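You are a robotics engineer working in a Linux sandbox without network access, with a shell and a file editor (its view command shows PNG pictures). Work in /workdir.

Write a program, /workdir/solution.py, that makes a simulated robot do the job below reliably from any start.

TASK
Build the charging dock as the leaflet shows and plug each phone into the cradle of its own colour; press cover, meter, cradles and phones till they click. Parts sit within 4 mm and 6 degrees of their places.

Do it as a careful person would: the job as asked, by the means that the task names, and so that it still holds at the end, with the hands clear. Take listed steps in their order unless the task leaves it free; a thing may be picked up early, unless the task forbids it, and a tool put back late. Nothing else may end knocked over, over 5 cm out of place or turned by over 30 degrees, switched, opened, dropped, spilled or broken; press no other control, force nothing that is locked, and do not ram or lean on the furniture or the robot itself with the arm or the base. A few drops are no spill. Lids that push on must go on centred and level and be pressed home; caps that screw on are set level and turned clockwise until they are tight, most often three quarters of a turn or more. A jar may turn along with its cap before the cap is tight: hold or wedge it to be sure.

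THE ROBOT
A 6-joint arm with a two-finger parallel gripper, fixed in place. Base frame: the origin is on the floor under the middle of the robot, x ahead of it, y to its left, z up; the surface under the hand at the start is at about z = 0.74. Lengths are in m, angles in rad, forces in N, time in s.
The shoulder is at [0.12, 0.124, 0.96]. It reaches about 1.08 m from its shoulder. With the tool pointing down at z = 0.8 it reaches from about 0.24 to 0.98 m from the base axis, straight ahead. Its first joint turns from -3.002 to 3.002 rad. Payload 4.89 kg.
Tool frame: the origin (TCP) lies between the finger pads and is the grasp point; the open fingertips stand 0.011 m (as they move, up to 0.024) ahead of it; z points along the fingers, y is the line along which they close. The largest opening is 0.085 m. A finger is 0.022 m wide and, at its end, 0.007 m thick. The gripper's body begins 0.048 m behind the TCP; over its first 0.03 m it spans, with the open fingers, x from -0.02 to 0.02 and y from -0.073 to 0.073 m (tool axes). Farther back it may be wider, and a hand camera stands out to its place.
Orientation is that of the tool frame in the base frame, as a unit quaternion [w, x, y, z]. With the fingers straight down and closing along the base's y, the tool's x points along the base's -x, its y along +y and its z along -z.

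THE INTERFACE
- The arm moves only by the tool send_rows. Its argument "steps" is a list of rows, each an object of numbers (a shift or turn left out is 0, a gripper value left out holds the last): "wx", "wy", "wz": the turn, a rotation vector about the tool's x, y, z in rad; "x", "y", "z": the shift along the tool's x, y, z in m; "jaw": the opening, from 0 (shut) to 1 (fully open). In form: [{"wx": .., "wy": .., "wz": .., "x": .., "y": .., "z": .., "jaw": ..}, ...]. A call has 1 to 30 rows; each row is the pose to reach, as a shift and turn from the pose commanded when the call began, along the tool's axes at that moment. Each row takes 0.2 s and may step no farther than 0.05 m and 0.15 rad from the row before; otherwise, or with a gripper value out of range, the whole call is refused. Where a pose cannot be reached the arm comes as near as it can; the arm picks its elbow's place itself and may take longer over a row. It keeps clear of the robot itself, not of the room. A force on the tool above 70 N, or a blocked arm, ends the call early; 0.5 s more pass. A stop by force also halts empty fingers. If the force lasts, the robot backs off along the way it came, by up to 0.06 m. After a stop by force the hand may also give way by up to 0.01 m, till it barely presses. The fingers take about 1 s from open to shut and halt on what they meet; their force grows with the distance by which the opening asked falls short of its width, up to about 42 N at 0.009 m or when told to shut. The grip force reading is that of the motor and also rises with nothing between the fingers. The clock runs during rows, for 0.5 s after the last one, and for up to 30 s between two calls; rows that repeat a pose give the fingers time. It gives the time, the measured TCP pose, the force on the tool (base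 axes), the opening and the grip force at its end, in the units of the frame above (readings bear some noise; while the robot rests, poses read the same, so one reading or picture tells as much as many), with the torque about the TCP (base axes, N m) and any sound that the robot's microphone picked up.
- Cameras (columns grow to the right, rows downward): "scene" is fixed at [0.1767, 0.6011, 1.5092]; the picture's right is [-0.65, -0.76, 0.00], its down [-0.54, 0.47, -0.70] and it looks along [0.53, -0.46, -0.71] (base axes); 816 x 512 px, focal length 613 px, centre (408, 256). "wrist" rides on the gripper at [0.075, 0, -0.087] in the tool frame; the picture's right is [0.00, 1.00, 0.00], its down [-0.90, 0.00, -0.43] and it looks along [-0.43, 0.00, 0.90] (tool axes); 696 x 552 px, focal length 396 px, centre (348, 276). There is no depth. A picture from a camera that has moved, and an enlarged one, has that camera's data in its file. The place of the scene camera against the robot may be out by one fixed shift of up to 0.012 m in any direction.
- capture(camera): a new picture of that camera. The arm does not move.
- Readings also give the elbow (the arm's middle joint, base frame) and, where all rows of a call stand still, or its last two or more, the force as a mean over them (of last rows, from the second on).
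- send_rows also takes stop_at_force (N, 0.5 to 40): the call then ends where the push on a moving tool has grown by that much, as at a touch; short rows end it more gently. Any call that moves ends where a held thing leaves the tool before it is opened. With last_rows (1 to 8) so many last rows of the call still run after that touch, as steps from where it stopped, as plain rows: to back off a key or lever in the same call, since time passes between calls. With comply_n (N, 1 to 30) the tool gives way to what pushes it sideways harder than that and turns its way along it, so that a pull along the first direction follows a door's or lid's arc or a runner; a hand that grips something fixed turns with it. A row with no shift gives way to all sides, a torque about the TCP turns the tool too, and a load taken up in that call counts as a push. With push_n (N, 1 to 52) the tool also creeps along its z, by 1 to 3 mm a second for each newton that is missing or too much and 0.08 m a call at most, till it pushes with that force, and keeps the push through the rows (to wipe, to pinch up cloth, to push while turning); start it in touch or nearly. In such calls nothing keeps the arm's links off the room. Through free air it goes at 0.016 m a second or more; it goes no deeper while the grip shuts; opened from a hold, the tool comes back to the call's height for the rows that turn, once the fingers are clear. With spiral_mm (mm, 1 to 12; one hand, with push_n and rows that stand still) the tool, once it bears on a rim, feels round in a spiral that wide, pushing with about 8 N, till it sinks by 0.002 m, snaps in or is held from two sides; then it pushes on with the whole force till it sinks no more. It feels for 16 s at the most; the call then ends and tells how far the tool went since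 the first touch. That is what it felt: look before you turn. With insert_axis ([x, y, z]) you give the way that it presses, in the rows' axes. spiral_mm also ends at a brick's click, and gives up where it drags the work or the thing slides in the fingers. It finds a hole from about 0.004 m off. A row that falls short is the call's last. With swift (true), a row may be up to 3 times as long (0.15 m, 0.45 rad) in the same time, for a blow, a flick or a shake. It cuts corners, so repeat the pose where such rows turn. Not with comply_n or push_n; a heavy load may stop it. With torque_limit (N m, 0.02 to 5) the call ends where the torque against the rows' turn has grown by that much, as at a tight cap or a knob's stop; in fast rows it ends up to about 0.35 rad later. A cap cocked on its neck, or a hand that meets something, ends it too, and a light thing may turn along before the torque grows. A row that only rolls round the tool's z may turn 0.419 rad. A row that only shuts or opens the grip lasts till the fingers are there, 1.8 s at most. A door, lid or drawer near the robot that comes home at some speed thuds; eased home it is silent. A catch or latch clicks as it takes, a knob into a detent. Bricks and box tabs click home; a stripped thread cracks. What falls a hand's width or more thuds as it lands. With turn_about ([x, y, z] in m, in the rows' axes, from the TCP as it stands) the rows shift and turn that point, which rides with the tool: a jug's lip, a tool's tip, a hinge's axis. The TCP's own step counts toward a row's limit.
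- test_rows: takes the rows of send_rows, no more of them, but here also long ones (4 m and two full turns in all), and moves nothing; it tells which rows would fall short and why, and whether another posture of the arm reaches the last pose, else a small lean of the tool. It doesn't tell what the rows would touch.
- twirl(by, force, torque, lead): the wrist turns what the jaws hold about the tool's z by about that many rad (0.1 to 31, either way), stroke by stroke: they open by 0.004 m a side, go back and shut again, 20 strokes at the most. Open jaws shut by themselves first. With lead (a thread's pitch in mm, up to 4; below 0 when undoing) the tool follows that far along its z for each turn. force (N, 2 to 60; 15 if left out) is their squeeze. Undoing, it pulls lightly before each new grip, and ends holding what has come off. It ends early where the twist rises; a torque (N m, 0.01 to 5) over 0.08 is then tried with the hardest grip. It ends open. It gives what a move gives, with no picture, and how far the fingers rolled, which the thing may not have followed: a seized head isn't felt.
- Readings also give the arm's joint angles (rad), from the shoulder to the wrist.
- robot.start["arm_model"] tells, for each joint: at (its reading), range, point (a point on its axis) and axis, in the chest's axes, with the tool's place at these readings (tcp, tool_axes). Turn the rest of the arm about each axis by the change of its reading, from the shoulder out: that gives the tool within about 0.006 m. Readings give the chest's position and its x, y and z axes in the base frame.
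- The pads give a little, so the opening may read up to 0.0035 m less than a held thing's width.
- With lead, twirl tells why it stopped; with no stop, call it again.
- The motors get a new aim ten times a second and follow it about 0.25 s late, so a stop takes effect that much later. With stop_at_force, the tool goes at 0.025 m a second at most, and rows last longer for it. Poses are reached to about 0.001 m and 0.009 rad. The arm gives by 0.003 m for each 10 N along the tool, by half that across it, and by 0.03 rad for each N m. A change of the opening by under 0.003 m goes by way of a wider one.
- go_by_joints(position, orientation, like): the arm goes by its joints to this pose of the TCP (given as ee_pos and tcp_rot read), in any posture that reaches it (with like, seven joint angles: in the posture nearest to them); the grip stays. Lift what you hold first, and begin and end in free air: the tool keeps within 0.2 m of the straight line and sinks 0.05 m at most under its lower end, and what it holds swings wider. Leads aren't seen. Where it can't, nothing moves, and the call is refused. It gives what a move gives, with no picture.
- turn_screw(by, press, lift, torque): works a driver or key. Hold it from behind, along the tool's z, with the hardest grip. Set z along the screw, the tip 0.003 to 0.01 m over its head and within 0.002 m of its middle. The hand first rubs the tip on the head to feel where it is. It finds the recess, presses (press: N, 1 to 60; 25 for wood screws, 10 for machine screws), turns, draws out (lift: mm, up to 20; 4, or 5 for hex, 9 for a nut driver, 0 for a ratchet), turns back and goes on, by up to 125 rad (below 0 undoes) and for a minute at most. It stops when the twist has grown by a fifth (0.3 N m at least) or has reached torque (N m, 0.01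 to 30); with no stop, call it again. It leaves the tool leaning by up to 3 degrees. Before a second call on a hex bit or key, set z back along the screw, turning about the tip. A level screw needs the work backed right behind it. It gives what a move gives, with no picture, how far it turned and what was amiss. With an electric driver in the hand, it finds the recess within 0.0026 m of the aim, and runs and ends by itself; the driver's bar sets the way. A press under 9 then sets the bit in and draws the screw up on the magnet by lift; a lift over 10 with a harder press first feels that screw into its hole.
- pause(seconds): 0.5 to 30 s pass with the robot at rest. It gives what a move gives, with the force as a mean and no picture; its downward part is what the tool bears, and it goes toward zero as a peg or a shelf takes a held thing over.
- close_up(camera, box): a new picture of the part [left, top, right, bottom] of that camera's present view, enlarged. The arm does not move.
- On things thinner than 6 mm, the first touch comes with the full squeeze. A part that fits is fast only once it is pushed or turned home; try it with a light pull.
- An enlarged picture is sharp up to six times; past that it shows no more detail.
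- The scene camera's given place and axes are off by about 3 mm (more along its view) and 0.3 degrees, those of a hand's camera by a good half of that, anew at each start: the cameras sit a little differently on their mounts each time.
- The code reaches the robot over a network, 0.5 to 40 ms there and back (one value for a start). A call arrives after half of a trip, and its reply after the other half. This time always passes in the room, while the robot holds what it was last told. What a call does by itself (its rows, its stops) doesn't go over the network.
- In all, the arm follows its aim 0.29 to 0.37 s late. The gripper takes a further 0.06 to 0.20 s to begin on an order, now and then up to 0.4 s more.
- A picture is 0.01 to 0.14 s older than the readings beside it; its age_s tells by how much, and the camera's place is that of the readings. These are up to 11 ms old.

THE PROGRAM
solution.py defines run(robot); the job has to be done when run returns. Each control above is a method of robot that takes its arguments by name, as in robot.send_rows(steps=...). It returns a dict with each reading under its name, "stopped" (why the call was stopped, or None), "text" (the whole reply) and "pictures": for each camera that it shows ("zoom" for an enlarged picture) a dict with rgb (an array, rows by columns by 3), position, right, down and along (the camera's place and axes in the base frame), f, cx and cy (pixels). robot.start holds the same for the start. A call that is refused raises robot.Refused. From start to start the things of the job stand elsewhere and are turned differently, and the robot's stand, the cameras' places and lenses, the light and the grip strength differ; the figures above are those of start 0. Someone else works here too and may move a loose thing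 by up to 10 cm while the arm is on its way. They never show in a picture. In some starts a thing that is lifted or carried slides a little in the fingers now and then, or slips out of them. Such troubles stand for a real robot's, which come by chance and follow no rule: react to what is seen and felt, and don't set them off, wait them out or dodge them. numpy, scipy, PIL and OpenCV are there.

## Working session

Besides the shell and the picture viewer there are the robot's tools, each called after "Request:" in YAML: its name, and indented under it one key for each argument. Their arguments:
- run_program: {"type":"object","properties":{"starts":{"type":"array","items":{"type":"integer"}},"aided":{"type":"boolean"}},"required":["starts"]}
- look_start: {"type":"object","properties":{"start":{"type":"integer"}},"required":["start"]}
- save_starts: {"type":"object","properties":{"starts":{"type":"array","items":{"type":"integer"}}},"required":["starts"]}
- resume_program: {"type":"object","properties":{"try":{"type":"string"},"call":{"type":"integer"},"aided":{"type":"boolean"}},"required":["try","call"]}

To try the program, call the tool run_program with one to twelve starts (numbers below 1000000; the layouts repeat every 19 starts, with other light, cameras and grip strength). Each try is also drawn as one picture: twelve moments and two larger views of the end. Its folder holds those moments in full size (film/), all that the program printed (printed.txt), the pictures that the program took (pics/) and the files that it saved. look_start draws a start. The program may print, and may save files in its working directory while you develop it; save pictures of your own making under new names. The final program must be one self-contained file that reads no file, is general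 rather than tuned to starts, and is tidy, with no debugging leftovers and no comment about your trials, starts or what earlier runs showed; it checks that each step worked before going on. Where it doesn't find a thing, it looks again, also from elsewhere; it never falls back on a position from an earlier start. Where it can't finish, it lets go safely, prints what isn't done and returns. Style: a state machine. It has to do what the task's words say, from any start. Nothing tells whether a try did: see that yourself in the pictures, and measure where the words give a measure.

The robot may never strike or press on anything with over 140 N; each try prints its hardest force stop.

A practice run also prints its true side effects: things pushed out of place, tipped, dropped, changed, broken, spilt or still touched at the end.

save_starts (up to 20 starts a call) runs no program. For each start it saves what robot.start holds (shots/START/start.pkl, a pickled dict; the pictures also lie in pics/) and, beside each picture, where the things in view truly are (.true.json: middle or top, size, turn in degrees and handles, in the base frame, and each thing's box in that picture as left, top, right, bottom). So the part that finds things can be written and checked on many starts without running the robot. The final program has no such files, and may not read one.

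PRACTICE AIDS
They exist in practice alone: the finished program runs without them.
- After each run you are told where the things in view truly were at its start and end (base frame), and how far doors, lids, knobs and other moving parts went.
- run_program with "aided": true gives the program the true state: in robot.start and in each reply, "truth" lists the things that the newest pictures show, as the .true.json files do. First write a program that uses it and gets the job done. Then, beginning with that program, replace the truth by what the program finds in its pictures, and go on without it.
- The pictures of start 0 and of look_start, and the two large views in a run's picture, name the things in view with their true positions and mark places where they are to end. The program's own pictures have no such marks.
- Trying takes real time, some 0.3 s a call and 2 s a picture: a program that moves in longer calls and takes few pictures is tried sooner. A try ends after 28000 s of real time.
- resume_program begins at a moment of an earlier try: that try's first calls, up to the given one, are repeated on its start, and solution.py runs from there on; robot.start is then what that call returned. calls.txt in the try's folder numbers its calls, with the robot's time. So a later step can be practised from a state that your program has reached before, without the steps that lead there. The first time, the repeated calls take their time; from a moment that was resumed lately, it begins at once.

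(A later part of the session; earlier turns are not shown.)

```bash
cd /workdir/dev; ls; wc -l src/*.py; cat src/10_geometry.py src/20_shapes.py
```

```text
col.py
core.py
data.py
dbg.py
e1.py
e2.py
e3.py
e4.py
e5.py
ed.py
exp1.py
exp10.py
exp2.py
exp3.py
exp4.py
exp5.py
exp6.py
exp7.py
exp8.py
exp9.py
expbase.py
fitlib.py
geo.py
geo2.py
gr.py
grip.pkl
leaf.py
mk.sh
mont.py
mot.py
pokes.py
pops.py
press.sh
rep.py
sheet.py
src
src_v1
src_v2
src_v3
src_v4
stats.py
summ.py
survey2.py
t71.py
t_aim.py
t_find.py
t_flip.py
t_flip2.py
t_lean.py
t_look.py
t_meas.py
t_ph.py
t_plan.py
t_poke.py
t_prof.py
t_rack.py
t_s53.py
t_s53b.py
t_stock2.py
t_tones.py
views0.pkl
  106 src/10_geometry.py
  210 src/20_shapes.py
  264 src/30_vision.py
  159 src/40_arm.py
  283 src/50_bench.py
  409 src/60_job.py
 1431 total
"""Builds the charging dock and plugs in the phones.

Every part is found with the wrist camera, gripped, measured again in the hand,
lined up over its seat, felt in and pressed home.  Lengths are in metres.
"""
import itertools
import math
from collections import Counter
from dataclasses import dataclass, field
from enum import Enum, auto
from functools import cached_property, lru_cache, partial

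import cv2
import numpy as np
from scipy.ndimage import gaussian_filter1d, uniform_filter1d
from scipy.optimize import linear_sum_assignment
from scipy.spatial.transform import Rotation

MM = 1e-3
DEG = math.pi / 180
UP = np.array([0.0, 0.0, 1.0])
HALF_TURN = np.diag([-1.0, -1.0, 1.0, 1.0])


# ---------------------------------------------------------------- geometry

def pose(shift=(0, 0, 0), turn=(0, 0, 0)):
    """A 4x4 pose from a shift and a rotation vector."""
    T = np.eye(4)
    T[:3, :3] = cv2.Rodrigues(np.array(turn, float))[0]
    T[:3, 3] = shift
    return T


def upright(x, y, z, yaw):
    return pose((x, y, z), (0, 0, yaw))


def inverse(T):
    out = np.eye(4)
    out[:3, :3] = T[:3, :3].T
    out[:3, 3] = -T[:3, :3].T @ T[:3, 3]
    return out


def apply(T, points):
    return np.asarray(points, float) @ T[:3, :3].T + T[:3, 3]


def shifted(T, shift):
    """The pose moved along the base axes."""
    out = T.copy()
    out[:3, 3] += shift
    return out


def rotvec(T):
    return Rotation.from_matrix(T[:3, :3]).as_rotvec()


def twist(T):
    return np.concatenate([T[:3, 3], rotvec(T)])


def yaw_of(T):
    return math.atan2(T[1, 0], T[0, 0])


def wrap(angle):
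    return (angle + math.pi) % (2 * math.pi) - math.pi


def unit(v):
    return v / np.linalg.norm(v, axis=-1, keepdims=True)


class Box:
    """An oriented box, given by a frame and two opposite corners in it."""

    def __init__(self, frame, low, high):
        low, high = np.array(low, float), np.array(high, float)
        self.frame = frame @ pose((low + high) / 2)
        self.back = inverse(self.frame)
        self.half = np.abs(high - low) / 2

    def local(self, points):
        """The points in the box's axes, one row for each axis."""
        return self.back[:3, :3] @ np.reshape(points, (-1, 3)).T + self.back[:3, 3:]

    def distance(self, points):
        beyond = np.abs(self.local(points)) - self.half[:, None]
        return np.linalg.norm(np.maximum(beyond, 0), axis=0) + np.minimum(beyond.max(0), 0)

    def hides(self, eye, points):
        """Which of the points lie behind the box as seen from the eye."""
        start = self.local(eye)
        ray = self.local(points) - start + 1e-12
        a, b = (-self.half[:, None] - start) / ray, (self.half[:, None] - start) / ray
        enter, leave = np.minimum(a, b).max(0), np.maximum(a, b).min(0)
        return ((enter < leave) & (enter < 0.995) & (leave > 0)).reshape(points.shape[:-1])

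    def surface(self, spacing):
        axes = [np.linspace(-h, h, max(2, math.ceil(2 * h / spacing) + 1)) for h in self.half]
        grid = np.stack(np.meshgrid(*axes), -1).reshape(-1, 3)
        return apply(self.frame, grid[(np.abs(grid) > self.half - 1e-9).any(1)])



# ---------------------------------------------------------------- the parts

@dataclass
class Edges:
    """Points on the straight edges of a thing, with the two faces that meet at each and the number of its line."""
    points: np.ndarray
    tangents: np.ndarray
    faces: np.ndarray
    line: np.ndarray

    @classmethod
    def of(cls, *groups):
        """From groups of lines, each given as its two ends (mm) and the normals of its faces."""
        rows = []
        for k, (a, b, faces) in enumerate(itertools.chain(*groups)):
            span = np.subtract(b, a)
            count = int(np.clip(np.linalg.norm(span) / 3, 3, 20))
            rows += [(point * MM, unit(span), faces, k) for point in np.linspace(a, b, count)]
        return cls(*map(np.array, zip(*rows)))

    def joined(self, other, frame):
        """These edges together with those of a thing that stands at frame."""
        turn = frame[:3, :3].T
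        moved = (apply(frame, other.points), other.tangents @ turn, other.faces @ turn, other.line + self.line[-1] + 1)
        return Edges(*map(np.concatenate, zip((self.points, self.tangents, self.faces, self.line), moved)))


def rectangle(x, y, width, length, z=0.0, trim=1.0, on_sides=False):
    """The four sides of a level rectangle (mm), on a top face or at the foot of the walls."""
    lines = []
    for sign in (1, -1):
        u, v = width / 2, length / 2
        for a, b, wall in (((x - u + trim, y + sign * v, z), (x + u - trim, y + sign * v, z), (0, sign, 0)),
                           ((x + sign * u, y - v + trim, z), (x + sign * u, y + v - trim, z), (sign, 0, 0))):
            lines.append((a, b, (wall, wall) if on_sides else (UP, UP)))
    return lines


def block(width, length, height, trim):
    return rectangle(0, 0, width, length, 0, trim) + rectangle(0, 0, width, length, -height, trim, True)


def plate(thickness, width, height, trim, inset):
    """The edges of an upright plate (mm); its rounded rim shows them a little inside its size."""
    lines = []
    for side in (1, -1):
        x, v, face = side * thickness / 2, width / 2 - inset, (side, 0, 0)
        lines.append(((x, trim - v, -inset), (x, v - trim, -inset), (face, UP)))
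        lines.append(((x, trim - v, inset - height), (x, v - trim, inset - height), (face, face)))
        for end in (1, -1):
            lines.append(((x, end * v, -trim), (x, end * v, trim - height), (face, (0, end, 0))))
    return lines


class Marks:
    """Points (mm) of a thing that show a tone, or must not, while one face looks at the camera and another doesn't."""

    def __init__(self, tone, points, face=UP, averted=(0, 0, 0), wanted=True):
        self.tone, self.wanted = tone, wanted
        self.points = np.array(points, float) * MM
        self.face, self.averted = (np.broadcast_to(np.array(n, float), self.points.shape) for n in (face, averted))


def dots(xs, ys, zs=(0,)):
    return list(itertools.product(xs, ys, zs))


def walls(tone, size):
    """Marks halfway up the four walls of a block."""
    half, normals = np.array(size) / 2, np.array([(1, 0, 0), (-1, 0, 0), (0, 1, 0), (0, -1, 0)])
    rows = [((normal + share * np.cross(normal, UP) - UP) * half, normal) for normal in normals for share in (-0.4, 0.4)]
    return Marks(tone, *zip(*rows))


def halo(tone, size, gap):
    """Marks just outside a block's silhouette, where its own tone must have ended."""
    half, axes, rows = np.array(size) / 2, np.eye(3), []
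    for i, j, k in itertools.permutations(range(3)):
        for a, b in itertools.product((1, -1), repeat=2):
            for share in np.linspace(-0.6, 0.6, 1 + math.ceil(size[k] / 50)):
                edge = (a * axes[i] + b * axes[j] + share * axes[k] - UP) * half
                rows.append((edge + gap * (0.5 * a * axes[i] + b * axes[j]), a * axes[i], b * axes[j]))
    return Marks(tone, *zip(*rows), wanted=False)


@dataclass(eq=False)
class Kind:
    """A kind of thing.  Its frame lies in the middle of its top face; its front is at -y."""
    size: np.ndarray
    edges: Edges
    marks: list
    symmetric: bool = False
    grip_depth: float = 0.0
    sink: float = 0.0
    hover: float = 52 * MM
    play: float = 1.2 * MM
    clicks: bool = False
    least_merit: float = 0.6

    @property
    def height(self):
        return self.size[2]

    def box(self, frame, margin=0.0):
        u, v = self.size[:2] / 2 + margin
        return Box(frame, (-u, -v, -self.height), (u, v, margin))


def mm(*lengths):
    return np.array(lengths) * MM


OWN = None
COLOURS = ("purple", "blue", "green", "yellow", "red")
BAY_X = [49 - 42 * i for i in range(5)]
SLOT_X = [70 - 42 * i for i in range(6)]
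MODULE_X = 118
TAB_Y = -50.5

DOCK = Kind(
    mm(305, 116, 22),
    Edges.of(rectangle(0, 0, 305, 116, trim=9), rectangle(MODULE_X, 0, 41, 57),
             *[rectangle(x, 0, 22.8, 84.8) for x in BAY_X],
             *[rectangle(x, TAB_Y, 22, 9, 0.45) for x in BAY_X],
             *[rectangle(x, 0, 4.9, 70.9) for x in SLOT_X]),
    [Marks(colour, dots((x, x - 6, x + 6), [TAB_Y])) for colour, x in zip(COLOURS, BAY_X)])
MODULE = Kind(
    mm(40, 56, 28),
    Edges.of(rectangle(0, 0, 40, 56, -0.7, 4), rectangle(0, 0, 40, 56, -27.3, 4, True),
             rectangle(0, -16.1, 28.9, 9.4, 0.1)),
    [Marks("yellow", dots((0, -6, 6, -11, 11), (-16, -14, -18))),
     Marks("pale", dots((-16, -8, 0, 8, 16), (-7, 24)) + dots((-17, 17), (3, 13))),
     Marks("yellow", dots((-18, 18), [-16]) + dots((-10, 0, 10), (-25, -8)), wanted=False)],
    grip_depth=13 * MM, sink=10 * MM)
COVER = Kind(
    mm(48, 64, 28),
    Edges.of(block(48, 64, 28, 6), rectangle(0, 0, 31, 45), rectangle(0, -27.2, 30, 5, 0.6)),
    [Marks("orange", dots((0, -6, 6, -12, 12), [-27.2])),
     Marks("pale", dots((-20, 20), (-18, -6, 6, 18)) + dots((-12, 0, 12), [27])),
     Marks("orange", dots((-20, 20), [-25]) + dots((-10, 0, 10), (-36, -18)), wanted=False)],
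    grip_depth=18 * MM, sink=18 * MM, clicks=True)
METER = Kind(
    mm(30, 44, 16),
    Edges.of(rectangle(0, 0, 29.8, 43.4, -0.7, 4), rectangle(0, 0, 29.8, 43.4, -15.3, 4, True),
             rectangle(0, 6.15, 23.7, 22, 0.3)),
    [Marks("red", dots((0, -1.5, 1.5), [-12.7]) + dots([0], (-11.2, -14.2))),
     Marks("red", dots((-8, 8), (-17, -9)) + dots([0], (-21, -5)), wanted=False),
     Marks("pale", dots((-8, 0, 8), (-2, 6.3, 14.5))), walls("dark", (30, 44, 16))],
    grip_depth=6.5 * MM, sink=7.5 * MM, clicks=True)
CRADLE = Kind(
    mm(22, 84, 28),
    Edges.of(block(22, 84, 28, 3), rectangle(0, 0, 10, 73.6)),
    [Marks(OWN, dots((8, -8), (0, -19, 19, -38, 38))), halo(OWN, (22, 84, 28), 5)],
    symmetric=True, grip_depth=15 * MM, sink=6 * MM, clicks=True)
DIVIDER = Kind(
    mm(4, 70, 80),
    Edges.of(plate(4, 70, 80, 9, 0.3)),
    [Marks("pale", dots([0], (0, -12, 12, -24, 24), [-1]))],
    symmetric=True, grip_depth=26 * MM, sink=14 * MM)
PHONE = Kind(
    mm(8.4, 72, 148),
    Edges.of(plate(7.8, 72, 148, 11, 1.2)),
    [Marks(OWN, dots([0], (0, -12, 12, -24, 24), [-1])),
     Marks(OWN, dots([4], (10, 18, 26), (-12, -20, -28)), face=(1, 0, 0)),
     Marks(OWN, dots([-4], (-10, -18, -26), (-12, -20, -28)), face=(-1, 0, 0), wanted=False)],
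    grip_depth=30 * MM, sink=20 * MM, hover=100 * MM, play=2.5 * MM, clicks=True, least_merit=0.5)


def rack(length, width, height, slot_xs, slot_size):
    edges = Edges.of(block(length, width, height, 10), *[rectangle(x, 0, *slot_size) for x in slot_xs])
    rim = dots(np.linspace(-0.46, 0.46, 9) * length, (4 - width / 2, width / 2 - 4))
    ends = dots((5 - length / 2, length / 2 - 5), np.linspace(-0.3, 0.3, 4) * width)
    marks = [Marks("olive", rim + ends), halo("olive", (length, width, height), 5)]
    return Kind(mm(length, width, height), edges, marks, symmetric=True, least_merit=0.45)


DIVIDER_RACK_X = [32 * (i - 2.5) for i in range(6)]
PHONE_RACK_X = [40 * (i - 2) for i in range(5)]
DIVIDER_RACK = rack(188.5, 88.4, 22, DIVIDER_RACK_X, (4.9, 70.9))
PHONE_RACK = rack(210, 94, 35, PHONE_RACK_X, (10, 73.6))


class LeaningBoard(Kind):
    """The leaflet's board.  Its frame lies over its foot, as high as its top; it leans toward +x."""
    LEAN = 30 * DEG

    @classmethod
    def spot(cls, right, up):
        """A point of the sheet (mm), counted from the middle of its lower edge."""
        return up * math.sin(cls.LEAN), -right, (up - 333) * math.cos(cls.LEAN)

    def box(self, frame, margin=0.0):
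        sheet = frame @ pose((0, 0, -self.height), (0, self.LEAN, 0))
        return Box(sheet, (-margin, -0.212 - margin, 0), (0.015, 0.212 + margin, 0.335))


def leaflet():
    spot, faces = LeaningBoard.spot, (UP, UP)
    rows = [(-201, 201, 7), (-201, 201, 95), (-201, 201, 183), (79, 190, 25), (79, 190, 71)]
    columns = [(-201.5, 8, 182), (-67.2, 8, 182), (67.2, 8, 182), (201.5, 8, 182), (74, 30, 66), (195, 30, 66)]
    edges = Edges.of([(spot(a, up), spot(b, up), faces) for a, b, up in rows],
                     [(spot(right, a), spot(right, b), faces) for right, a, b in columns])
    bars = [Marks(colour, [spot(88 + 17.5 * i, up) for up in (48, 39, 57)]) for i, colour in enumerate(COLOURS[:0:-1])]
    paper = Marks("pale", [spot(right, up) for right in (-190, -75, -60, 60, 190) for up in (16, 81)])
    return LeaningBoard(mm(167, 420, 288), edges, [*bars, paper], least_merit=0.4)


BOARD = leaflet()
```

```bash
cd /workdir/dev; cat src/30_vision.py src/40_arm.py
```

```text
# ---------------------------------------------------------------- seeing

TABLE_Z = 0.741
CAMERA_LEAN = math.atan2(75, 157)
MOUNT = pose((0.07508, 0, -0.08724), (0, -CAMERA_LEAN, 0)) @ pose(turn=(0, 0, math.pi / 2))


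def fingertip(opening):
    """How far the fingertips stand ahead of the TCP: they swing on an arc."""
    return min(0.024, math.sqrt(0.05715 ** 2 - (opening / 2 - 0.0049) ** 2) - 0.0320)


def hand_boxes(tool, opening):
    """The gripper with its camera, fingers first."""
    tip, pad = fingertip(opening), opening / 2
    boxes = []
    for s in (1, -1):
        boxes += [Box(tool, (-0.011, s * pad, tip - 0.007), (0.011, s * (pad + 0.007), tip)),
                  Box(tool, (-0.011, s * pad, tip - 0.042), (0.011, s * (pad + 0.014), tip - 0.007)),
                  Box(tool, (-0.018, s * pad, tip - 0.060), (0.018, s * (pad + 0.031), tip - 0.041)),
                  Box(tool, (-0.018, s * 0.010, tip - 0.078), (0.018, s * (0.054 + 0.45 * pad), tip - 0.060))]
    return boxes + [Box(tool, (-0.020, -0.068, -0.095), (0.020, 0.068, -0.054)),
                    Box(tool, (-0.038, -0.038, -0.200), (0.038, 0.038, -0.090)),
                    Box(tool, (-0.054, -0.019, -0.120), (-0.030, 0.019, -0.078)),
                    Box(tool, (0.060, -0.014, -0.120), (0.097, 0.014, -0.078))]


# The hues (degrees) of the coloured tones.
HUES = {"red": (-25, 15), "orange": (5, 42), "yellow": (33, 70), "olive": (50, 85),
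        "green": (105, 170), "blue": (200, 242), "purple": (250, 305)}


def white_of(views):
    """The colour in which the camera shows light, neutral things."""
    pixels = np.vstack([view.rgb[::4, ::4].reshape(-1, 3) for view in views])
    most, least = pixels.max(1), pixels.min(1)
    neutral = (most - least < 0.22 * most) & (most < 250)
    white = np.median(pixels[neutral & (most >= np.median(most[neutral]))], axis=0)
    return white / white.mean() * np.percentile(most, 90)


class View:
    """A picture with the place of its camera.

    Of a held thing there may be several layers, taken over different ground; only edges that all of them have count.
    """

    def __init__(self, picture, camera, blinds=(), white=(200, 200, 200)):
        self.rgb = picture["rgb"].astype(np.float32)
        self.layers = [self.rgb]
        self.white = white
        self.focal = picture["f"]
        self.centre = np.array([picture["cx"], picture["cy"]]) - 0.5
        self.camera = camera
        self.blinds = list(blinds)

    @property
    def eye(self):
        return self.camera[:3, 3]

    def project(self, points):
        local = apply(inverse(self.camera), points)
        return self.centre + self.focal * local[..., :2] / np.maximum(local[..., 2:], 1e-3)

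    def on_plane(self, pixels, z):
        """Where the rays through the pixels meet the level plane at height z."""
        flat = (np.asarray(pixels, float) - self.centre) / self.focal
        rays = np.concatenate([flat, np.ones_like(flat[..., :1])], -1) @ self.camera[:3, :3].T
        return self.eye + rays * ((z - self.eye[2]) / np.minimum(rays[..., 2:], -1e-3))

    def shows(self, points, blinds=(), border=4):
        pixels = self.project(points)
        seen = ((pixels > border) & (pixels < np.array(self.rgb.shape[1::-1]) - border)).all(-1)
        for box in (*self.blinds, *blinds):
            seen &= ~box.hides(self.eye, points)
        return seen

    @staticmethod
    def sample(pixels, image):
        values = cv2.remap(image, np.asarray(pixels, np.float32), None, cv2.INTER_LINEAR, None, cv2.BORDER_REPLICATE)
        return values.reshape(pixels.shape[:-1] + values.shape[2:])

    @cached_property
    def tones(self):
        """Masks of the tones.  A colour counts where it is about as strong as anywhere nearby."""
        smooth = cv2.GaussianBlur(self.rgb, (3, 3), 0.6) / np.float32(self.white)
        hue, saturation, value = cv2.split(cv2.cvtColor(smooth, cv2.COLOR_RGB2HSV))
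        side = 2 * round(0.010 * self.focal / (self.eye[2] - TABLE_Z)) + 1
        window = cv2.getStructuringElement(cv2.MORPH_RECT, (side, side))
        masks = {"pale": (saturation < 0.22) & (value > 0.55), "dark": value < 0.42}
        for name, (low, high) in HUES.items():
            chroma = saturation * value * ((hue - low) % 360 < high - low)
            masks[name] = chroma > np.maximum(0.11, 0.5 * cv2.dilate(chroma, window))
            masks[name, "border"] = masks[name] & (chroma > 2 * cv2.erode(chroma, window))
        return {name: mask.astype(np.float32) for name, mask in masks.items()}

    def count_marks(self, marks, colour, frames, blinds=None):
        """For each of the poses, how many of the marks look right and how many are in sight."""
        local = (inverse(self.camera)[:3] @ frames).astype(np.float32)
        eye = -np.einsum("nij,ni->nj", local[:, :, :3], local[:, :, 3])
        face, averted = (eye @ n.T - (marks.points * n).sum(1) for n in (marks.face, marks.averted))
        seen = (face > 0.01) & (averted < 0.01)
        if blinds is not None:
            seen &= self.shows(marks.points @ frames[:, :3, :3].transpose(0, 2, 1) + frames[:, None, :3, 3], blinds)
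        x, y, depth = (local[:, k, :3] @ np.float32(marks.points.T) + local[:, k, 3:] for k in range(3))
        pixels = np.dstack([self.focal * x / depth + self.centre[0], self.focal * y / depth + self.centre[1]])
        tone = self.sample(pixels, self.tones[marks.tone or colour])
        return ((tone if marks.wanted else 1 - tone) * seen).sum(1), seen.sum(1)

    def outline(self, edges, frame, blinds=()):
        """The visible edge points: their indices, pixels and normals in the picture."""
        sight = unit(apply(inverse(frame), self.eye) - edges.points)
        points = apply(frame, edges.points)
        facing = np.einsum("nfk,nk->nf", edges.faces, sight).max(1) > 0.03
        index = np.flatnonzero(facing & self.shows(points, blinds))
        pixels = self.project(points[index])
        along = unit(self.project(points[index] + 1e-4 * edges.tangents[index] @ frame[:3, :3].T) - pixels)
        return index, pixels, along[:, ::-1] * (-1, 1)

    def leverage(self, points, frame, normals):
        """Pixels by which points move along their normals per twist of the thing, then of the camera."""
        to_camera = inverse(self.camera) @ frame
        local = apply(to_camera, points)
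        depthwise = -(normals * local[:, :2]).sum(1) / local[:, 2]
        pull = np.column_stack([normals, depthwise]) * self.focal / local[:, 2:]
        own = pull @ to_camera[:3, :3]
        return np.hstack([own, np.cross(points, own), -pull, -np.cross(local, pull)])

    def contrast(self, pixels, normals, steps):
        """How strong an edge the picture has at the steps along each normal."""
        grid = pixels[:, None] + steps[:, None] * normals[:, None]
        along = normals[:, None, ::-1] * (1, -1)
        strengths = []
        for layer in self.layers:
            profile = sum(self.sample(grid + k * along, layer) for k in (-2, -1, 0, 1, 2)) / 5
            level = gaussian_filter1d(profile.mean(2), 4, axis=1) + 60
            strengths.append(np.linalg.norm(gaussian_filter1d(profile, 1.5, axis=1, order=1), axis=2) / level)
        return np.min(strengths, axis=0)

    def find_edges(self, pixels, normals, lines, reach):
        """For each point, the offset along its normal to the picture's edge, and that edge's strength."""
        steps = np.arange(-reach - 3, reach + 3.1, 0.5)
        strength = self.contrast(pixels, normals, steps)
        merit = np.sqrt(strength)
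        for line in np.unique(lines):
            merit[lines == line] += uniform_filter1d(merit[lines == line], 5, axis=0)
        peak = (strength >= np.roll(strength, 1, 1)) & (strength >= np.roll(strength, -1, 1)) & (abs(steps) <= reach)
        merit *= peak * np.exp(-0.5 * (steps / reach) ** 2)
        rows, best = np.arange(len(pixels)), np.clip(merit.argmax(1), 1, len(steps) - 2)
        before, top, after = (strength[rows, best + k] for k in (-1, 0, 1))
        offset = steps[best] + 0.25 * (before - after) / np.minimum(before - 2 * top + after, -1e-9)
        return offset, peak[rows, best] * top


@dataclass
class Fit:
    """A thing's pose, the share of its edge points that lie on edges, and the share that is in sight."""
    frame: np.ndarray
    support: float = 0.0
    seen: float = 0.0
    mount: np.ndarray = field(default_factory=lambda: np.eye(4))


def rough_fit(views, edges, frame, slack, blinds, judge):
    """Tries many poses within the slack and keeps the one whose edges show best and which the judge likes."""
    spread = np.random.default_rng(0).normal(size=(4000, 6)) * np.linspace(0, 1, 4000)[:, None] ** 0.25
    for share in (1, 0.5, 0.25):
        trials = spread * slack * share
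        score = np.zeros(len(trials))
        for view in views:
            index, pixels, normals = view.outline(edges, frame, blinds)
            if len(index) >= 5:
                moves = view.leverage(edges.points[index], frame, normals)[:, :6] @ trials.T
                reach = min(150, 3 * moves.std() + 3)
                strength = view.contrast(pixels, normals, np.arange(-reach, reach, 0.5))
                merit = gaussian_filter1d(strength / (strength + 0.02), reach / 20, axis=1)
                at = np.clip(2 * (moves + reach) + 0.5, 0, merit.shape[1] - 1).astype(int)
                score += np.take_along_axis(merit, at, 1).sum(0)
        score *= 1 - 0.01 * ((share * spread) ** 2).sum(1)
        best = np.argsort(-score)[:300]
        frames = np.array([frame @ pose(trial[:3], trial[3:]) for trial in trials[best]])
        frame = frames[np.argmax(score[best] * (1 + judge(frames)))]
    return frame


def fit_edges(views, edges, guess, slack, blinds, judge=lambda frames: 0, mount_slack=0.0):
    """Moves a thing's pose till its edges lie on those in the pictures.

    slack tells how far the guess is trusted (three shifts, three turns, in the thing's axes).
    With mount_slack the camera's seat on the hand is fitted as well and the views are corrected.
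    """
    stiffness = 1 / np.concatenate([slack, np.full(6, mount_slack + 1e-9)]) ** 2
    fit = Fit(rough_fit(views, edges, guess, np.array(slack), blinds, judge))
    for reach in np.array([1, 0.7, 0.45, 0.3, 0.2, 0, 0]) * (2 * MM + mount_slack):
        rows, misses, weights, widths = [], [], [], []
        for view in views:
            index, pixels, normals = view.outline(edges, fit.frame, blinds)
            if len(index) >= 5:
                rows.append(view.leverage(edges.points[index], fit.frame, normals))
                width = max(2.5, reach * np.median(np.linalg.norm(rows[-1][:, :3], axis=1)))
                offset, strength = view.find_edges(pixels, normals, edges.line[index], width)
                misses.append(offset)
                weights.append(np.clip((strength - 0.004) / 0.012, 0, 1))
                widths.append(np.full(len(index), width))
        if not rows:
            return Fit(guess)
        J, miss, weight, width = np.vstack(rows), *map(np.concatenate, (misses, weights, widths))
        drift = np.concatenate([twist(inverse(guess) @ fit.frame), twist(fit.mount)])
        step = np.zeros(12)
        for softness in (1, 0.5, 0.25, 0.2):
            w = weight / (1 + ((miss - J @ step) / (softness * width)) ** 2) ** 2 / (0.5 * width) ** 2
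            step = np.linalg.solve((J.T * w) @ J + np.diag(stiffness), (J.T * w) @ miss - stiffness * drift)
        fit.frame = fit.frame @ pose(step[:3], step[3:6])
        if mount_slack:
            fit.mount = fit.mount @ pose(step[6:9], step[9:])
            for view in views:
                view.camera = view.camera @ pose(step[6:9], step[9:])
        fit.support = float(np.mean(weight * (np.abs(miss - J @ step) < 1.3)))
        fit.seen = len(miss) / len(edges.points) / len(views)
    return fit


def likeness(views, kind, colour, frames, blinds=()):
    """For each of the poses, how well the colours in the pictures match the thing's marks (0 to 1).

    Glare can blank a glossy face in some of the pictures, so those that agree count for more.
    """
    shares = []
    for marks in kind.marks:
        right, seen = np.stack([view.count_marks(marks, colour, frames, blinds) for view in views], axis=1)
        trust = 0.2 + right / np.maximum(seen, 1)
        share = (trust * right).sum(0) / np.maximum((trust * seen).sum(0), 1e-9)
        shares.append((share * seen.sum(0) + 0.4) / (seen.sum(0) + 0.5))
    return np.sqrt(np.mean(shares, axis=0) * np.min(shares, axis=0))


def sightings(view, kind, colour, rest, blinds, limit=4):
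    """The likeliest poses of a thing in one picture; rest is its pose when it stands at the origin."""
    anchor, grain = kind.marks[0].points[0], max(2.5 * MM, kind.size.max() / 70)
    height = apply(rest, anchor)[2]
    pixels = np.argwhere(view.tones[kind.marks[0].tone or colour, "border"])[:, ::-1]
    seeds = np.unique(np.round(view.on_plane(pixels, height)[:, :2] / grain), axis=0) * grain
    seeds = np.column_stack([seeds, np.full(len(seeds), height)])
    near = np.hypot(seeds[:, 0], seeds[:, 1]) < (1.25 if kind is BOARD else 1.08)
    seeds = seeds[(seeds[:, 0] > 0.2) & near & view.shows(seeds, blinds)]
    frames, merits = [], []
    for yaw in np.arange(0, math.pi if kind.symmetric else 2 * math.pi, 2 * grain / kind.size.max()):
        turned = upright(0, 0, 0, yaw) @ rest
        tried = np.tile(turned, (len(seeds), 1, 1))
        tried[:, :3, 3] += seeds - apply(turned, anchor)
        merit = np.ones(len(tried))
        for marks in kind.marks:
            if len(tried):
                right, seen = view.count_marks(marks, colour, tried)
                share = (right + 0.25) / (seen + 0.5)
                tried, merit = tried[share > 0.55], (merit * share)[share > 0.55]
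        frames.append(tried)
        merits.append(merit)
    frames, best = np.concatenate(frames)[np.argsort(-np.concatenate(merits))], []
    while len(frames) and len(best) < limit:
        best.append(frames[0])
        frames = frames[np.linalg.norm(frames[:, :3, 3] - frames[0, :3, 3], axis=1) > kind.size[:2].min() / 3]
    return best

# ---------------------------------------------------------------- moving

HAND_DOWN = np.diag([-1.0, 1.0, -1.0, 1.0])
FULL_OPENING = 0.085
SHORTFALL = "out of reach, approached as far as the arm can"


def hand_pose(position, yaw, pitch=0.0):
    """Fingers down; at yaw 0 the camera is on the robot's side.  Pitch turns the camera's gaze downward."""
    return upright(*position, yaw) @ HAND_DOWN @ pose(turn=(0, pitch, 0))


def split_turn(tool):
    """The hand's orientation as a yaw and, in the axes turned by it, a lean about a level axis."""
    x, y, z, w = Rotation.from_matrix((tool @ HAND_DOWN)[:3, :3]).as_quat()
    yaw = wrap(2 * math.atan2(z, w))
    return yaw, rotvec(pose(turn=(0, 0, -yaw)) @ tool @ HAND_DOWN)


class Kinematics:
    """Closed-form reach of the arm in its elbow-up posture."""
    WRIST_LIMIT = 2.95

    def __init__(self, start):
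        model = start["arm_model"]
        points, across = np.array(model["point"]), np.array(model["axis"][1])
        flat = points - np.outer((points - points[0]) @ across, across)
        self.origin = points[0] + start["chest position"]
        self.upper, self.fore = np.linalg.norm(flat[3] - flat[1]), np.linalg.norm(flat[4] - flat[3])
        self.knuckle = np.linalg.norm(np.cross(points[6] - points[5], model["axis"][6]))
        self.sideways = (points[5] - points[0]) @ across
        self.hand = np.linalg.norm(np.cross(np.array(model["tcp"]) - points[5], model["axis"][5]))

    def wrist_joints(self, tool):
        """The first joint's angle and the places of the three wrist joints, from the hand inward."""
        wrist = tool[:3, 3] - self.hand * tool[:3, 2]
        x, y, _ = wrist - self.origin
        first = math.atan2(y, x) - math.asin(min(1, self.sideways / math.hypot(x, y)))
        across = np.array([-math.sin(first), math.cos(first), 0])
        middle = wrist - self.knuckle * unit(np.cross(tool[:3, 2], across))
        return first, wrist, middle, middle - self.sideways * across

    def solve(self, tool):
        """The first joint, the elbow's bend (zero beyond reach) and the last joint."""
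        first, wrist, middle, inner = self.wrist_joints(tool)
        cosine = (math.dist(inner, self.origin) ** 2 - self.upper ** 2 - self.fore ** 2) / (2 * self.upper * self.fore)
        x, y, _ = (wrist - middle) @ tool[:3, :3]
        return first, math.acos(np.clip(cosine, -1, 1)), math.atan2(y, -x)

    def reaches(self, tool, bend=0.2):
        _, elbow, last = self.solve(tool)
        return bend < elbow < 2.7 and abs(last) < self.WRIST_LIMIT

    def links(self, tool):
        """Points along the middle of the wrist and the forearm."""
        _, wrist, middle, inner = self.wrist_joints(tool)
        toward = unit(inner - self.origin)
        span = math.dist(inner, self.origin)
        along = (span ** 2 + self.upper ** 2 - self.fore ** 2) / (2 * span)
        rise = math.sqrt(max(0, self.upper ** 2 - along ** 2))
        elbow = self.origin + along * toward + rise * unit(UP - toward[2] * toward)
        return np.vstack([np.linspace(a, b, 10) for a, b in itertools.pairwise((wrist, middle, inner, elbow))])

    def line(self, start, goal, stride, turn=0.13):
        """Poses from start to goal; the wrist turns the way that its joint allows."""
        (yaw_a, lean_a), (yaw_b, lean_b) = split_turn(start), split_turn(goal)
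        (first_a, _, last_a), (first_b, _, last_b) = self.solve(start), self.solve(goal)
        swing = (first_b - last_b) - (first_a - last_a)
        swing += wrap(yaw_b - yaw_a - swing)
        shift = goal[:3, 3] - start[:3, 3]
        angle = math.hypot(swing, np.linalg.norm(lean_b - lean_a))
        count = max(1, math.ceil(max(np.linalg.norm(shift) / stride, angle / turn)))
        return [upright(*start[:3, 3] + s * shift, yaw_a + s * swing) @ pose(turn=lean_a + s * (lean_b - lean_a))
                @ HAND_DOWN for s in np.arange(1, count + 1) / count]


class Arm:
    """Sends the hand to poses in the base frame and takes pictures with its camera."""

    def __init__(self, robot):
        self.robot = robot
        self.kinematics = Kinematics(robot.start)
        self.mount = MOUNT
        self.camera_offsets = []
        self.white = None
        self.sounds = Counter()
        self.read(robot.start)
        self.aim = self.tool

    def read(self, reply):
        w, x, y, z = reply["tcp_rot"]
        self.tool = pose(reply["ee_pos"], Rotation.from_quat([x, y, z, w]).as_rotvec())
        self.opening = reply["grip_width"]
        self.force = np.array(reply.get("mean force", reply["wrist_force"]))
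        self.halted = bool(reply["stopped"]) or SHORTFALL in reply
        self.listen(reply)

    def listen(self, reply):
        self.sounds.update({sound: str(reply.get("heard")).count(sound) for sound in ("snap", "pop")})

    def send(self, poses, opening=None, **options):
        """Runs through the poses; True if nothing ended the move early."""
        while poses:
            batch, poses = poses[:30], poses[30:]
            rows = [dict(zip(("x", "y", "z", "wx", "wy", "wz"), map(float, twist(inverse(self.aim) @ T))))
                    for T in batch]
            if opening is not None:
                for row in rows:
                    row["jaw"] = float(np.clip(opening / FULL_OPENING, 0, 1))
            try:
                self.read(self.robot.send_rows(steps=rows, **options))
            except self.robot.Refused:
                return False
            self.aim = self.tool if self.halted else batch[-1]
            if self.halted:
                return False
        return True

    def move(self, *goals, opening=None, stride=0.04, rest=0, **options):
        """Straight lines through the goals, halting at each; rest adds rows at the last one."""
        poses = []
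        for goal in goals:
            poses += poses[-1:] + self.kinematics.line(poses[-1] if poses else self.aim, goal, stride)
        return self.send(poses + poses[-1:] * rest, opening, **options)

    def set_opening(self, opening):
        self.send([self.aim], opening)

    def window(self, points):
        """The part of the wrist camera's view that holds the points."""
        whole = View(self.robot.start["pictures"]["wrist"], self.tool @ self.mount)
        size = np.array(whole.rgb.shape[1::-1], float)
        pixels = whole.project(points)
        low, high = np.clip(pixels.min(0), 0, size), np.clip(pixels.max(0), 0, size)
        span = size * np.clip(((high - low) / size).max(), 1 / 5, 1)
        corner = np.clip((low + high - span) / 2, 0, size - span)
        return [int(v) for v in (*corner, *(corner + span))]

    def look(self, window=None):
        """A wrist picture, whole or enlarged."""
        reply = self.robot.close_up(camera="wrist", box=window) if window else self.robot.capture(camera="wrist")
        picture = reply["pictures"]["zoom" if window else "wrist"]
        self.listen(reply)
        # The camera's stated axes have more digits than the tool's, but a fixed offset against them.
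        stated = stated_camera(picture)
        nominal = self.tool @ MOUNT
        self.camera_offsets.append(np.concatenate([stated[:3, 3] - nominal[:3, 3], rotvec(stated @ inverse(nominal))]))
        offset = np.mean(self.camera_offsets, axis=0)
        camera = pose(turn=-offset[3:]) @ stated
        camera[:3, 3] = (stated[:3, 3] - offset[:3] + nominal[:3, 3]) / 2
        self.tool = camera @ inverse(MOUNT)
        return View(picture, self.tool @ self.mount, hand_boxes(self.tool, self.opening)[:9], self.white)


def stated_camera(picture):
    axes = np.column_stack([picture["right"], picture["down"], picture["along"]])
    return pose(picture["position"], Rotation.from_matrix(axes).as_rotvec())
```

```bash
cd /workdir/dev; cat src/50_bench.py
```

```text
# ---------------------------------------------------------------- the bench

HOVER = 52 * MM
TABLE_SLACK = (0.004, 0.004, 0.002, 0.005, 0.005, 0.07)
SLOT_SLACK = (0.003, 0.0015, 0.001, 0.008, 0.03, 0.015)
DOCK_SLACK = (0.0015, 0.0015, 0.0003, 0.002, 0.001, 0.01)


@dataclass(eq=False)
class Thing:
    """A thing on the bench.  Its pose is kept in the frame of what holds it, if anything does."""
    name: str
    kind: Kind
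    colour: str = None
    base: "Thing" = None
    seat: np.ndarray = None
    holder: "Thing" = None
    local: np.ndarray = None

    @property
    def known(self):
        return self.holder.known if self.holder else self.local is not None

    @property
    def frame(self):
        return self.holder.frame @ self.local if self.holder else self.local

    def put(self, frame, holder=None):
        self.holder, self.local = holder, inverse(holder.frame) @ frame if holder else frame


@dataclass
class Grip:
    """A way to hold a part: its pose in the tool's frame and its width between the fingers.

    A hand that has to lean sideways holds the part askew, which is only good for moving it aside.
    """
    hold: np.ndarray
    width: float
    askew: bool

    @property
    def opening(self):
        return min(FULL_OPENING, self.width + 0.013)

    def tool_for(self, frame):
        return frame @ inverse(self.hold)


def grips(kind, rolls):
    """The ways to hold a part from above, each with its cost."""
    middle = pose((0, 0, -kind.grip_depth / 2))
    for quarter in range(4):
        length, width = kind.size[quarter % 2], kind.size[1 - quarter % 2]
        if width > FULL_OPENING - 0.010:
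            continue
        reach, room = fingertip(width), max(0, length / 2 - 0.015)
        awkward = 3 if width < 0.01 else 0.2 * (width > length > 0.01) + 0.3 * (kind is PHONE and quarter > 0)
        for pitch, shift in itertools.product(np.arange(-5, 5) * 0.13, np.unique(np.linspace(-room, room, 5))):
            tool = hand_pose((0, 0, 0), quarter * math.pi / 2, pitch)
            along = np.cross(tool[:3, 1], UP)
            x, y, _ = apply(tool, (0, 0, reach - kind.grip_depth / 2)) + shift * along
            tool[:3, 3] = -x, -y, reach * math.cos(pitch) + 0.011 * abs(math.sin(pitch)) - kind.grip_depth
            for roll in rolls:
                cost = awkward + max(-2 * pitch, 4 * pitch) + 30 * abs(shift) + (roll != 0) + 250 * width * abs(roll)
                rolled = middle @ pose(turn=roll * along) @ inverse(middle) @ tool
                yield cost, Grip(inverse(rolled), width, roll != 0)


@lru_cache
def hand_points(opening):
    boxes = hand_boxes(np.eye(4), opening)
    return np.vstack([box.surface(0.004 if k % 4 < 2 and k < 8 else 0.011) for k, box in enumerate(boxes)])


class Bench:
    """What is known of the things on the bench, and the ways around them."""

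    def __init__(self, kinematics):
        self.kinematics = kinematics
        self.table = TABLE_Z
        self.board, self.dock = Thing("leaflet", BOARD), Thing("dock", DOCK)
        self.phone_rack, self.divider_rack = Thing("phone rack", PHONE_RACK), Thing("divider rack", DIVIDER_RACK)
        module = Thing("power module", MODULE, None, self.dock, mm(MODULE_X, 0, 18))
        cover = Thing("cover", COVER, None, module, mm(MODULE_X, 0, 28))
        meter = Thing("meter", METER, None, cover, mm(MODULE_X, 0, 36.5))
        cradles = [Thing(f"{colour} cradle", CRADLE, colour, self.dock, mm(x, 0, 22))
                   for colour, x in zip(COLOURS, BAY_X)]
        dividers = [Thing(f"divider {k + 1}", DIVIDER, None, self.dock, mm(x, 0, 66), self.divider_rack,
                          pose(mm(rack_x, 0, 63))) for k, (x, rack_x) in enumerate(zip(SLOT_X, DIVIDER_RACK_X))]
        self.phones = [Thing(f"{cradle.colour} phone", PHONE, cradle.colour, cradle, cradle.seat + mm(0, 0, 128),
                             self.phone_rack, pose(mm(rack_x, 0, 119))) for cradle, rack_x in zip(cradles, PHONE_RACK_X)]
        self.parts = [module, cover, meter, *cradles, *dividers, *self.phones]
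        self.things = [self.board, self.phone_rack, self.divider_rack, self.dock, *self.parts]

    def contents(self, holder):
        return [part for part in self.parts if part.holder is holder]

    def boxes(self, *without):
        return [thing.kind.box(thing.frame) for thing in self.things if thing.known and thing not in without]

    def place_of(self, part):
        """Where a part belongs, in line with what it goes onto."""
        place = pose(part.seat)
        if part.base.holder is self.dock:
            place = upright(*part.base.local[:2, 3], part.seat[2], math.atan(math.tan(yaw_of(part.base.local))))
        return self.dock.frame @ place

    def stances(self, part):
        """The poses that a part may have in its place: till it has clicked, a phone tips against a wall of its slot."""
        pivot = pose((0, 0, part.kind.sink / 2 - part.kind.height))
        leans = (0, 0.07, -0.07) if part.kind is PHONE else (0,)
        return [self.place_of(part) @ pivot @ pose(turn=(0, lean, 0)) @ inverse(pivot) for lean in leans]

    # finding things

    def measure(self, thing, views, guess, slack, blinds=()):
        """Fits a thing, with all that it holds, to the pictures; gives the fit and its merit (0 to 1)."""
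        inside = self.contents(thing)
        blinds = [*blinds, *self.boxes(thing, *inside), *(part.kind.box(guess @ part.local) for part in inside)]
        edges = thing.kind.edges
        if thing is self.dock:
            for part in inside:
                edges = edges.joined(part.kind.edges, part.local)
        judge = partial(likeness, views, thing.kind, thing.colour, blinds=blinds)
        fit = fit_edges(views, edges, guess, slack, blinds, judge)
        return fit, fit.support * judge(fit.frame[None])[0]

    def find(self, thing, views, guesses, holder=None):
        """Takes the best of the guesses for a thing's pose; True if the pictures bear it out."""
        tries = [self.measure(thing, views, guess, SLOT_SLACK if holder else TABLE_SLACK) for guess in guesses]
        fit, merit = max(tries, key=lambda outcome: outcome[1], default=(None, 0))
        if merit > thing.kind.least_merit:
            flipped = thing.kind.symmetric and thing.known and fit.frame[:3, 0] @ thing.frame[:3, 0] < 0
            thing.put(fit.frame @ HALF_TURN if flipped else fit.frame, holder)
        return merit > thing.kind.least_merit

    def search(self, thing, views, level):
        """Looks all over the pictures for a thing that stands at that level; True if they show it."""
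        kind, others = thing.kind, self.boxes(thing, *self.contents(thing))
        rest = pose((0, 0, level + kind.height))
        guesses = [guess for view in views for guess in sightings(view, kind, thing.colour, rest, others)
                   if all(box.distance(guess[:3, 3] - UP * kind.height / 2) > 0 for box in others)]
        guesses = np.reshape(guesses, (-1, 4, 4))
        order = np.argsort(-likeness(views, kind, thing.colour, guesses, others)) if len(guesses) else []
        return self.find(thing, views, guesses[order[:6]])

    def sort_phones(self, views):
        """Tells by the colours which phone stands in which slot of the rack, and which way round."""
        phones = self.contents(self.phone_rack)
        slots = np.array([phone.frame @ flip for phone in phones for flip in (np.eye(4), HALF_TURN)])
        blinds = [PHONE.box(phone.frame, -MM) for phone in phones]
        merits = np.array([likeness(views, PHONE, phone.colour, slots, blinds).reshape(-1, 2) for phone in phones])
        for k, slot in zip(*linear_sum_assignment(merits.max(2), maximize=True)):
            phones[k].put(slots[2 * slot + merits[k, slot].argmax()], self.phone_rack)

    def update(self, thing, views):
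        """Finds a thing where it was, or else on the table; True if the pictures show it."""
        if thing.holder is self.phone_rack:
            self.sort_phones(views)
        found = (thing.known and self.find(thing, views, [thing.frame], thing.holder)
                 or not thing.holder and self.search(thing, views, self.table))
        if found and thing in (self.phone_rack, self.divider_rack):
            # A row of slots also matches when it is slid along itself.
            self.find(thing, views, [thing.frame @ pose(mm(slide, 0, 0)) for slide in (0, 18, -18, 36, -36)])
        if found and thing is self.phone_rack and self.contents(thing):
            self.sort_phones(views)
        return found

    def recover(self, part, views):
        """Finds a part that may have fallen: also in its seat, or on top of the dock."""
        if self.find(part, views, self.stances(part), self.dock):
            return True
        if part.holder:
            self.update(part.holder, views)
        return self.update(part, views) or not part.holder and self.search(part, views, self.dock.frame[2, 3])

    def take_stock(self, views):
        for thing in self.things:
            if not thing.holder:
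                self.update(thing, views)

    # keeping clear

    def clearance(self, tools, points, boxes, enough):
        """The least gap between the boxes or the table and the arm, whose hand and load are given as points."""
        least = enough
        for tool in tools:
            hand, links = apply(tool, points), self.kinematics.links(tool)
            least = min(least, hand[:, 2].min() - self.table)
            for box in boxes:
                least = min(least, box.distance(links).min() - 0.052)
                if box.distance(tool[:3, 3]) < 0.22 + least:
                    least = min(least, box.distance(hand).min())
            if least < 0:
                break
        return least

    def drawn_in(self, tool, height):
        """The pose raised to a height, and brought as much nearer as the arm needs there."""
        tool = shifted(tool, UP * (height - tool[2, 3]))
        inward = unit((self.kinematics.origin - tool[:3, 3]) * (1, 1, 0))
        for _ in range(25):
            if self.kinematics.solve(tool)[1] > 0.25:
                break
            tool = shifted(tool, 0.01 * inward)
        return tool

    def route(self, start, goal, points, boxes):
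        """The corners of the lowest way up, across and down that keeps clear of the boxes, or None."""
        ends = self.clearance([start, goal], points, boxes, 0.012)
        for margin in (0.012, 0.004):
            for height in max(start[2, 3], goal[2, 3]) + np.arange(0, 0.4, 0.02):
                corners = [start, self.drawn_in(start, height), self.drawn_in(goal, height), goal]
                up, across, down = (self.kinematics.line(a, b, 0.012, 0.08) for a, b in itertools.pairwise(corners))
                steep = min(ends, margin) - 0.002
                if (all(self.kinematics.reaches(tool, 0.1) for tool in up + across + down)
                        and self.clearance(across, points, boxes, margin) >= margin
                        and self.clearance(up + down, points, boxes, steep) >= steep):
                    return [b for a, b in itertools.pairwise(corners) if not np.allclose(a, b, atol=1e-4)] or [goal]
        return None

    def with_load(self, part, grip):
        """The points of the hand with a part in it."""
        return np.vstack([hand_points(grip.width), part.kind.box(grip.hold).surface(0.008)])

    def choose_grip(self, part):
        """The handiest grip to pick the part up, carry it and set it in, and its turn in its place; or None."""
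        boxes, place = self.boxes(part), self.place_of(part)
        flips = [np.eye(4), HALF_TURN] if part.kind.symmetric else [np.eye(4)]
        rolls = [0] if part.holder else np.arange(-3, 4) * 0.13
        options = []
        for (cost, grip), flip in itertools.product(grips(part.kind, rolls), flips):
            pick, put = grip.tool_for(part.frame), grip.tool_for(part.frame if grip.askew else place @ flip)
            tools = pick, shifted(pick, UP * HOVER), put, shifted(put, UP * (part.kind.sink + part.kind.hover))
            if all(map(self.kinematics.reaches, tools)):
                turns = sum(self.kinematics.solve(tool)[2] ** 2 for tool in (pick, put))
                options.append((cost + 0.05 * turns, grip, flip, tools))
        best, least = None, math.inf
        for cost, grip, flip, (pick, lifted, put, hover) in sorted(options, key=lambda option: option[0]):
            if cost >= least:
                break
            gap = self.clearance([pick, shifted(pick, UP * HOVER / 2), lifted], hand_points(grip.opening), boxes, 0.007)
            cost += 250 * (0.007 - gap)
            if (gap > 0.001 and cost < least
                    and self.clearance([shifted(put, UP * 0.003)], hand_points(grip.width + 0.006), boxes, 0.001) > 0
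                    and self.route(lifted, hover, self.with_load(part, grip), boxes)):
                best, least = (grip, flip), cost
        return best

    def free_spots(self, part):
        """Poses in which a part can be set down, best first: its slot in the rack, or room between the things."""
        if part.holder not in (None, self.dock):
            return [part.frame @ pose((shift * MM, 0, 0)) for shift in (0, 1.5, -1.5, 3, -3)]
        places = [thing.frame[:2, 3] for thing in self.things if thing.known and thing is not self.board]
        spots = np.vstack([np.linspace(a, b, 6)[1:-1] for a, b in itertools.combinations(places, 2)])
        spots = np.column_stack([spots, np.full(len(spots), self.table + part.kind.height)])
        room = np.min([box.distance(spots) for box in self.boxes(part)], axis=0) - part.kind.size[:2].max() / 2
        order = np.argsort(0.05 * np.linalg.norm(spots - part.frame[:3, 3], axis=1) - np.minimum(room, 0.05))
        return [upright(*spots[k], yaw_of(part.frame)) for k in order[:20] if room[k] > 0.01]

    def pokes(self, part):
        """Poses, best first, in which the shut fingertips rest on a part that sits in the dock.

        The cover is pressed at one end; a cradle with a phone in it too, with the hand leaning outward.
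        A loose phone is pressed with the fingers' inner edge, so that it is free of them when its latch rights it.
        """
        crowded = any(other.base is part and other.holder is self.dock for other in self.phones)
        ends = (1, -1) if crowded or part.kind is COVER else (0,)
        side = np.sign(apply(inverse(self.place_of(part)), part.frame[:3, 3])[0]) * (part.kind is PHONE)
        options = []
        for end, quarter, lean in itertools.product(ends, range(4), (0.45, 0.55, 0.7) if crowded else (0,)):
            half_x, half_y = mm(7, 11) if quarter % 2 else mm(11, 7)
            edge = part.frame @ pose((0, end * part.kind.size[1] / 2, 0), (-end * lean, 0, 0))
            spot = side * (half_x - 4.5 * MM), end * (half_y - (4 if crowded else 7) * MM), fingertip(0)
            tool = edge @ hand_pose(spot, quarter * math.pi / 2)
            poses = [tool @ pose((0, 0, -back)) for back in (0.002, 0.03, 0.06)]
            if all(map(self.kinematics.reaches, poses)):
                gap = self.clearance(poses, hand_points(0), self.boxes(part), 0.002)
                options.append((abs(self.kinematics.solve(tool)[2]) + 10 * lean - 3000 * gap, tool, gap))
        return [tool for _, tool, gap in sorted(options, key=lambda option: option[0]) if gap > 0]
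```

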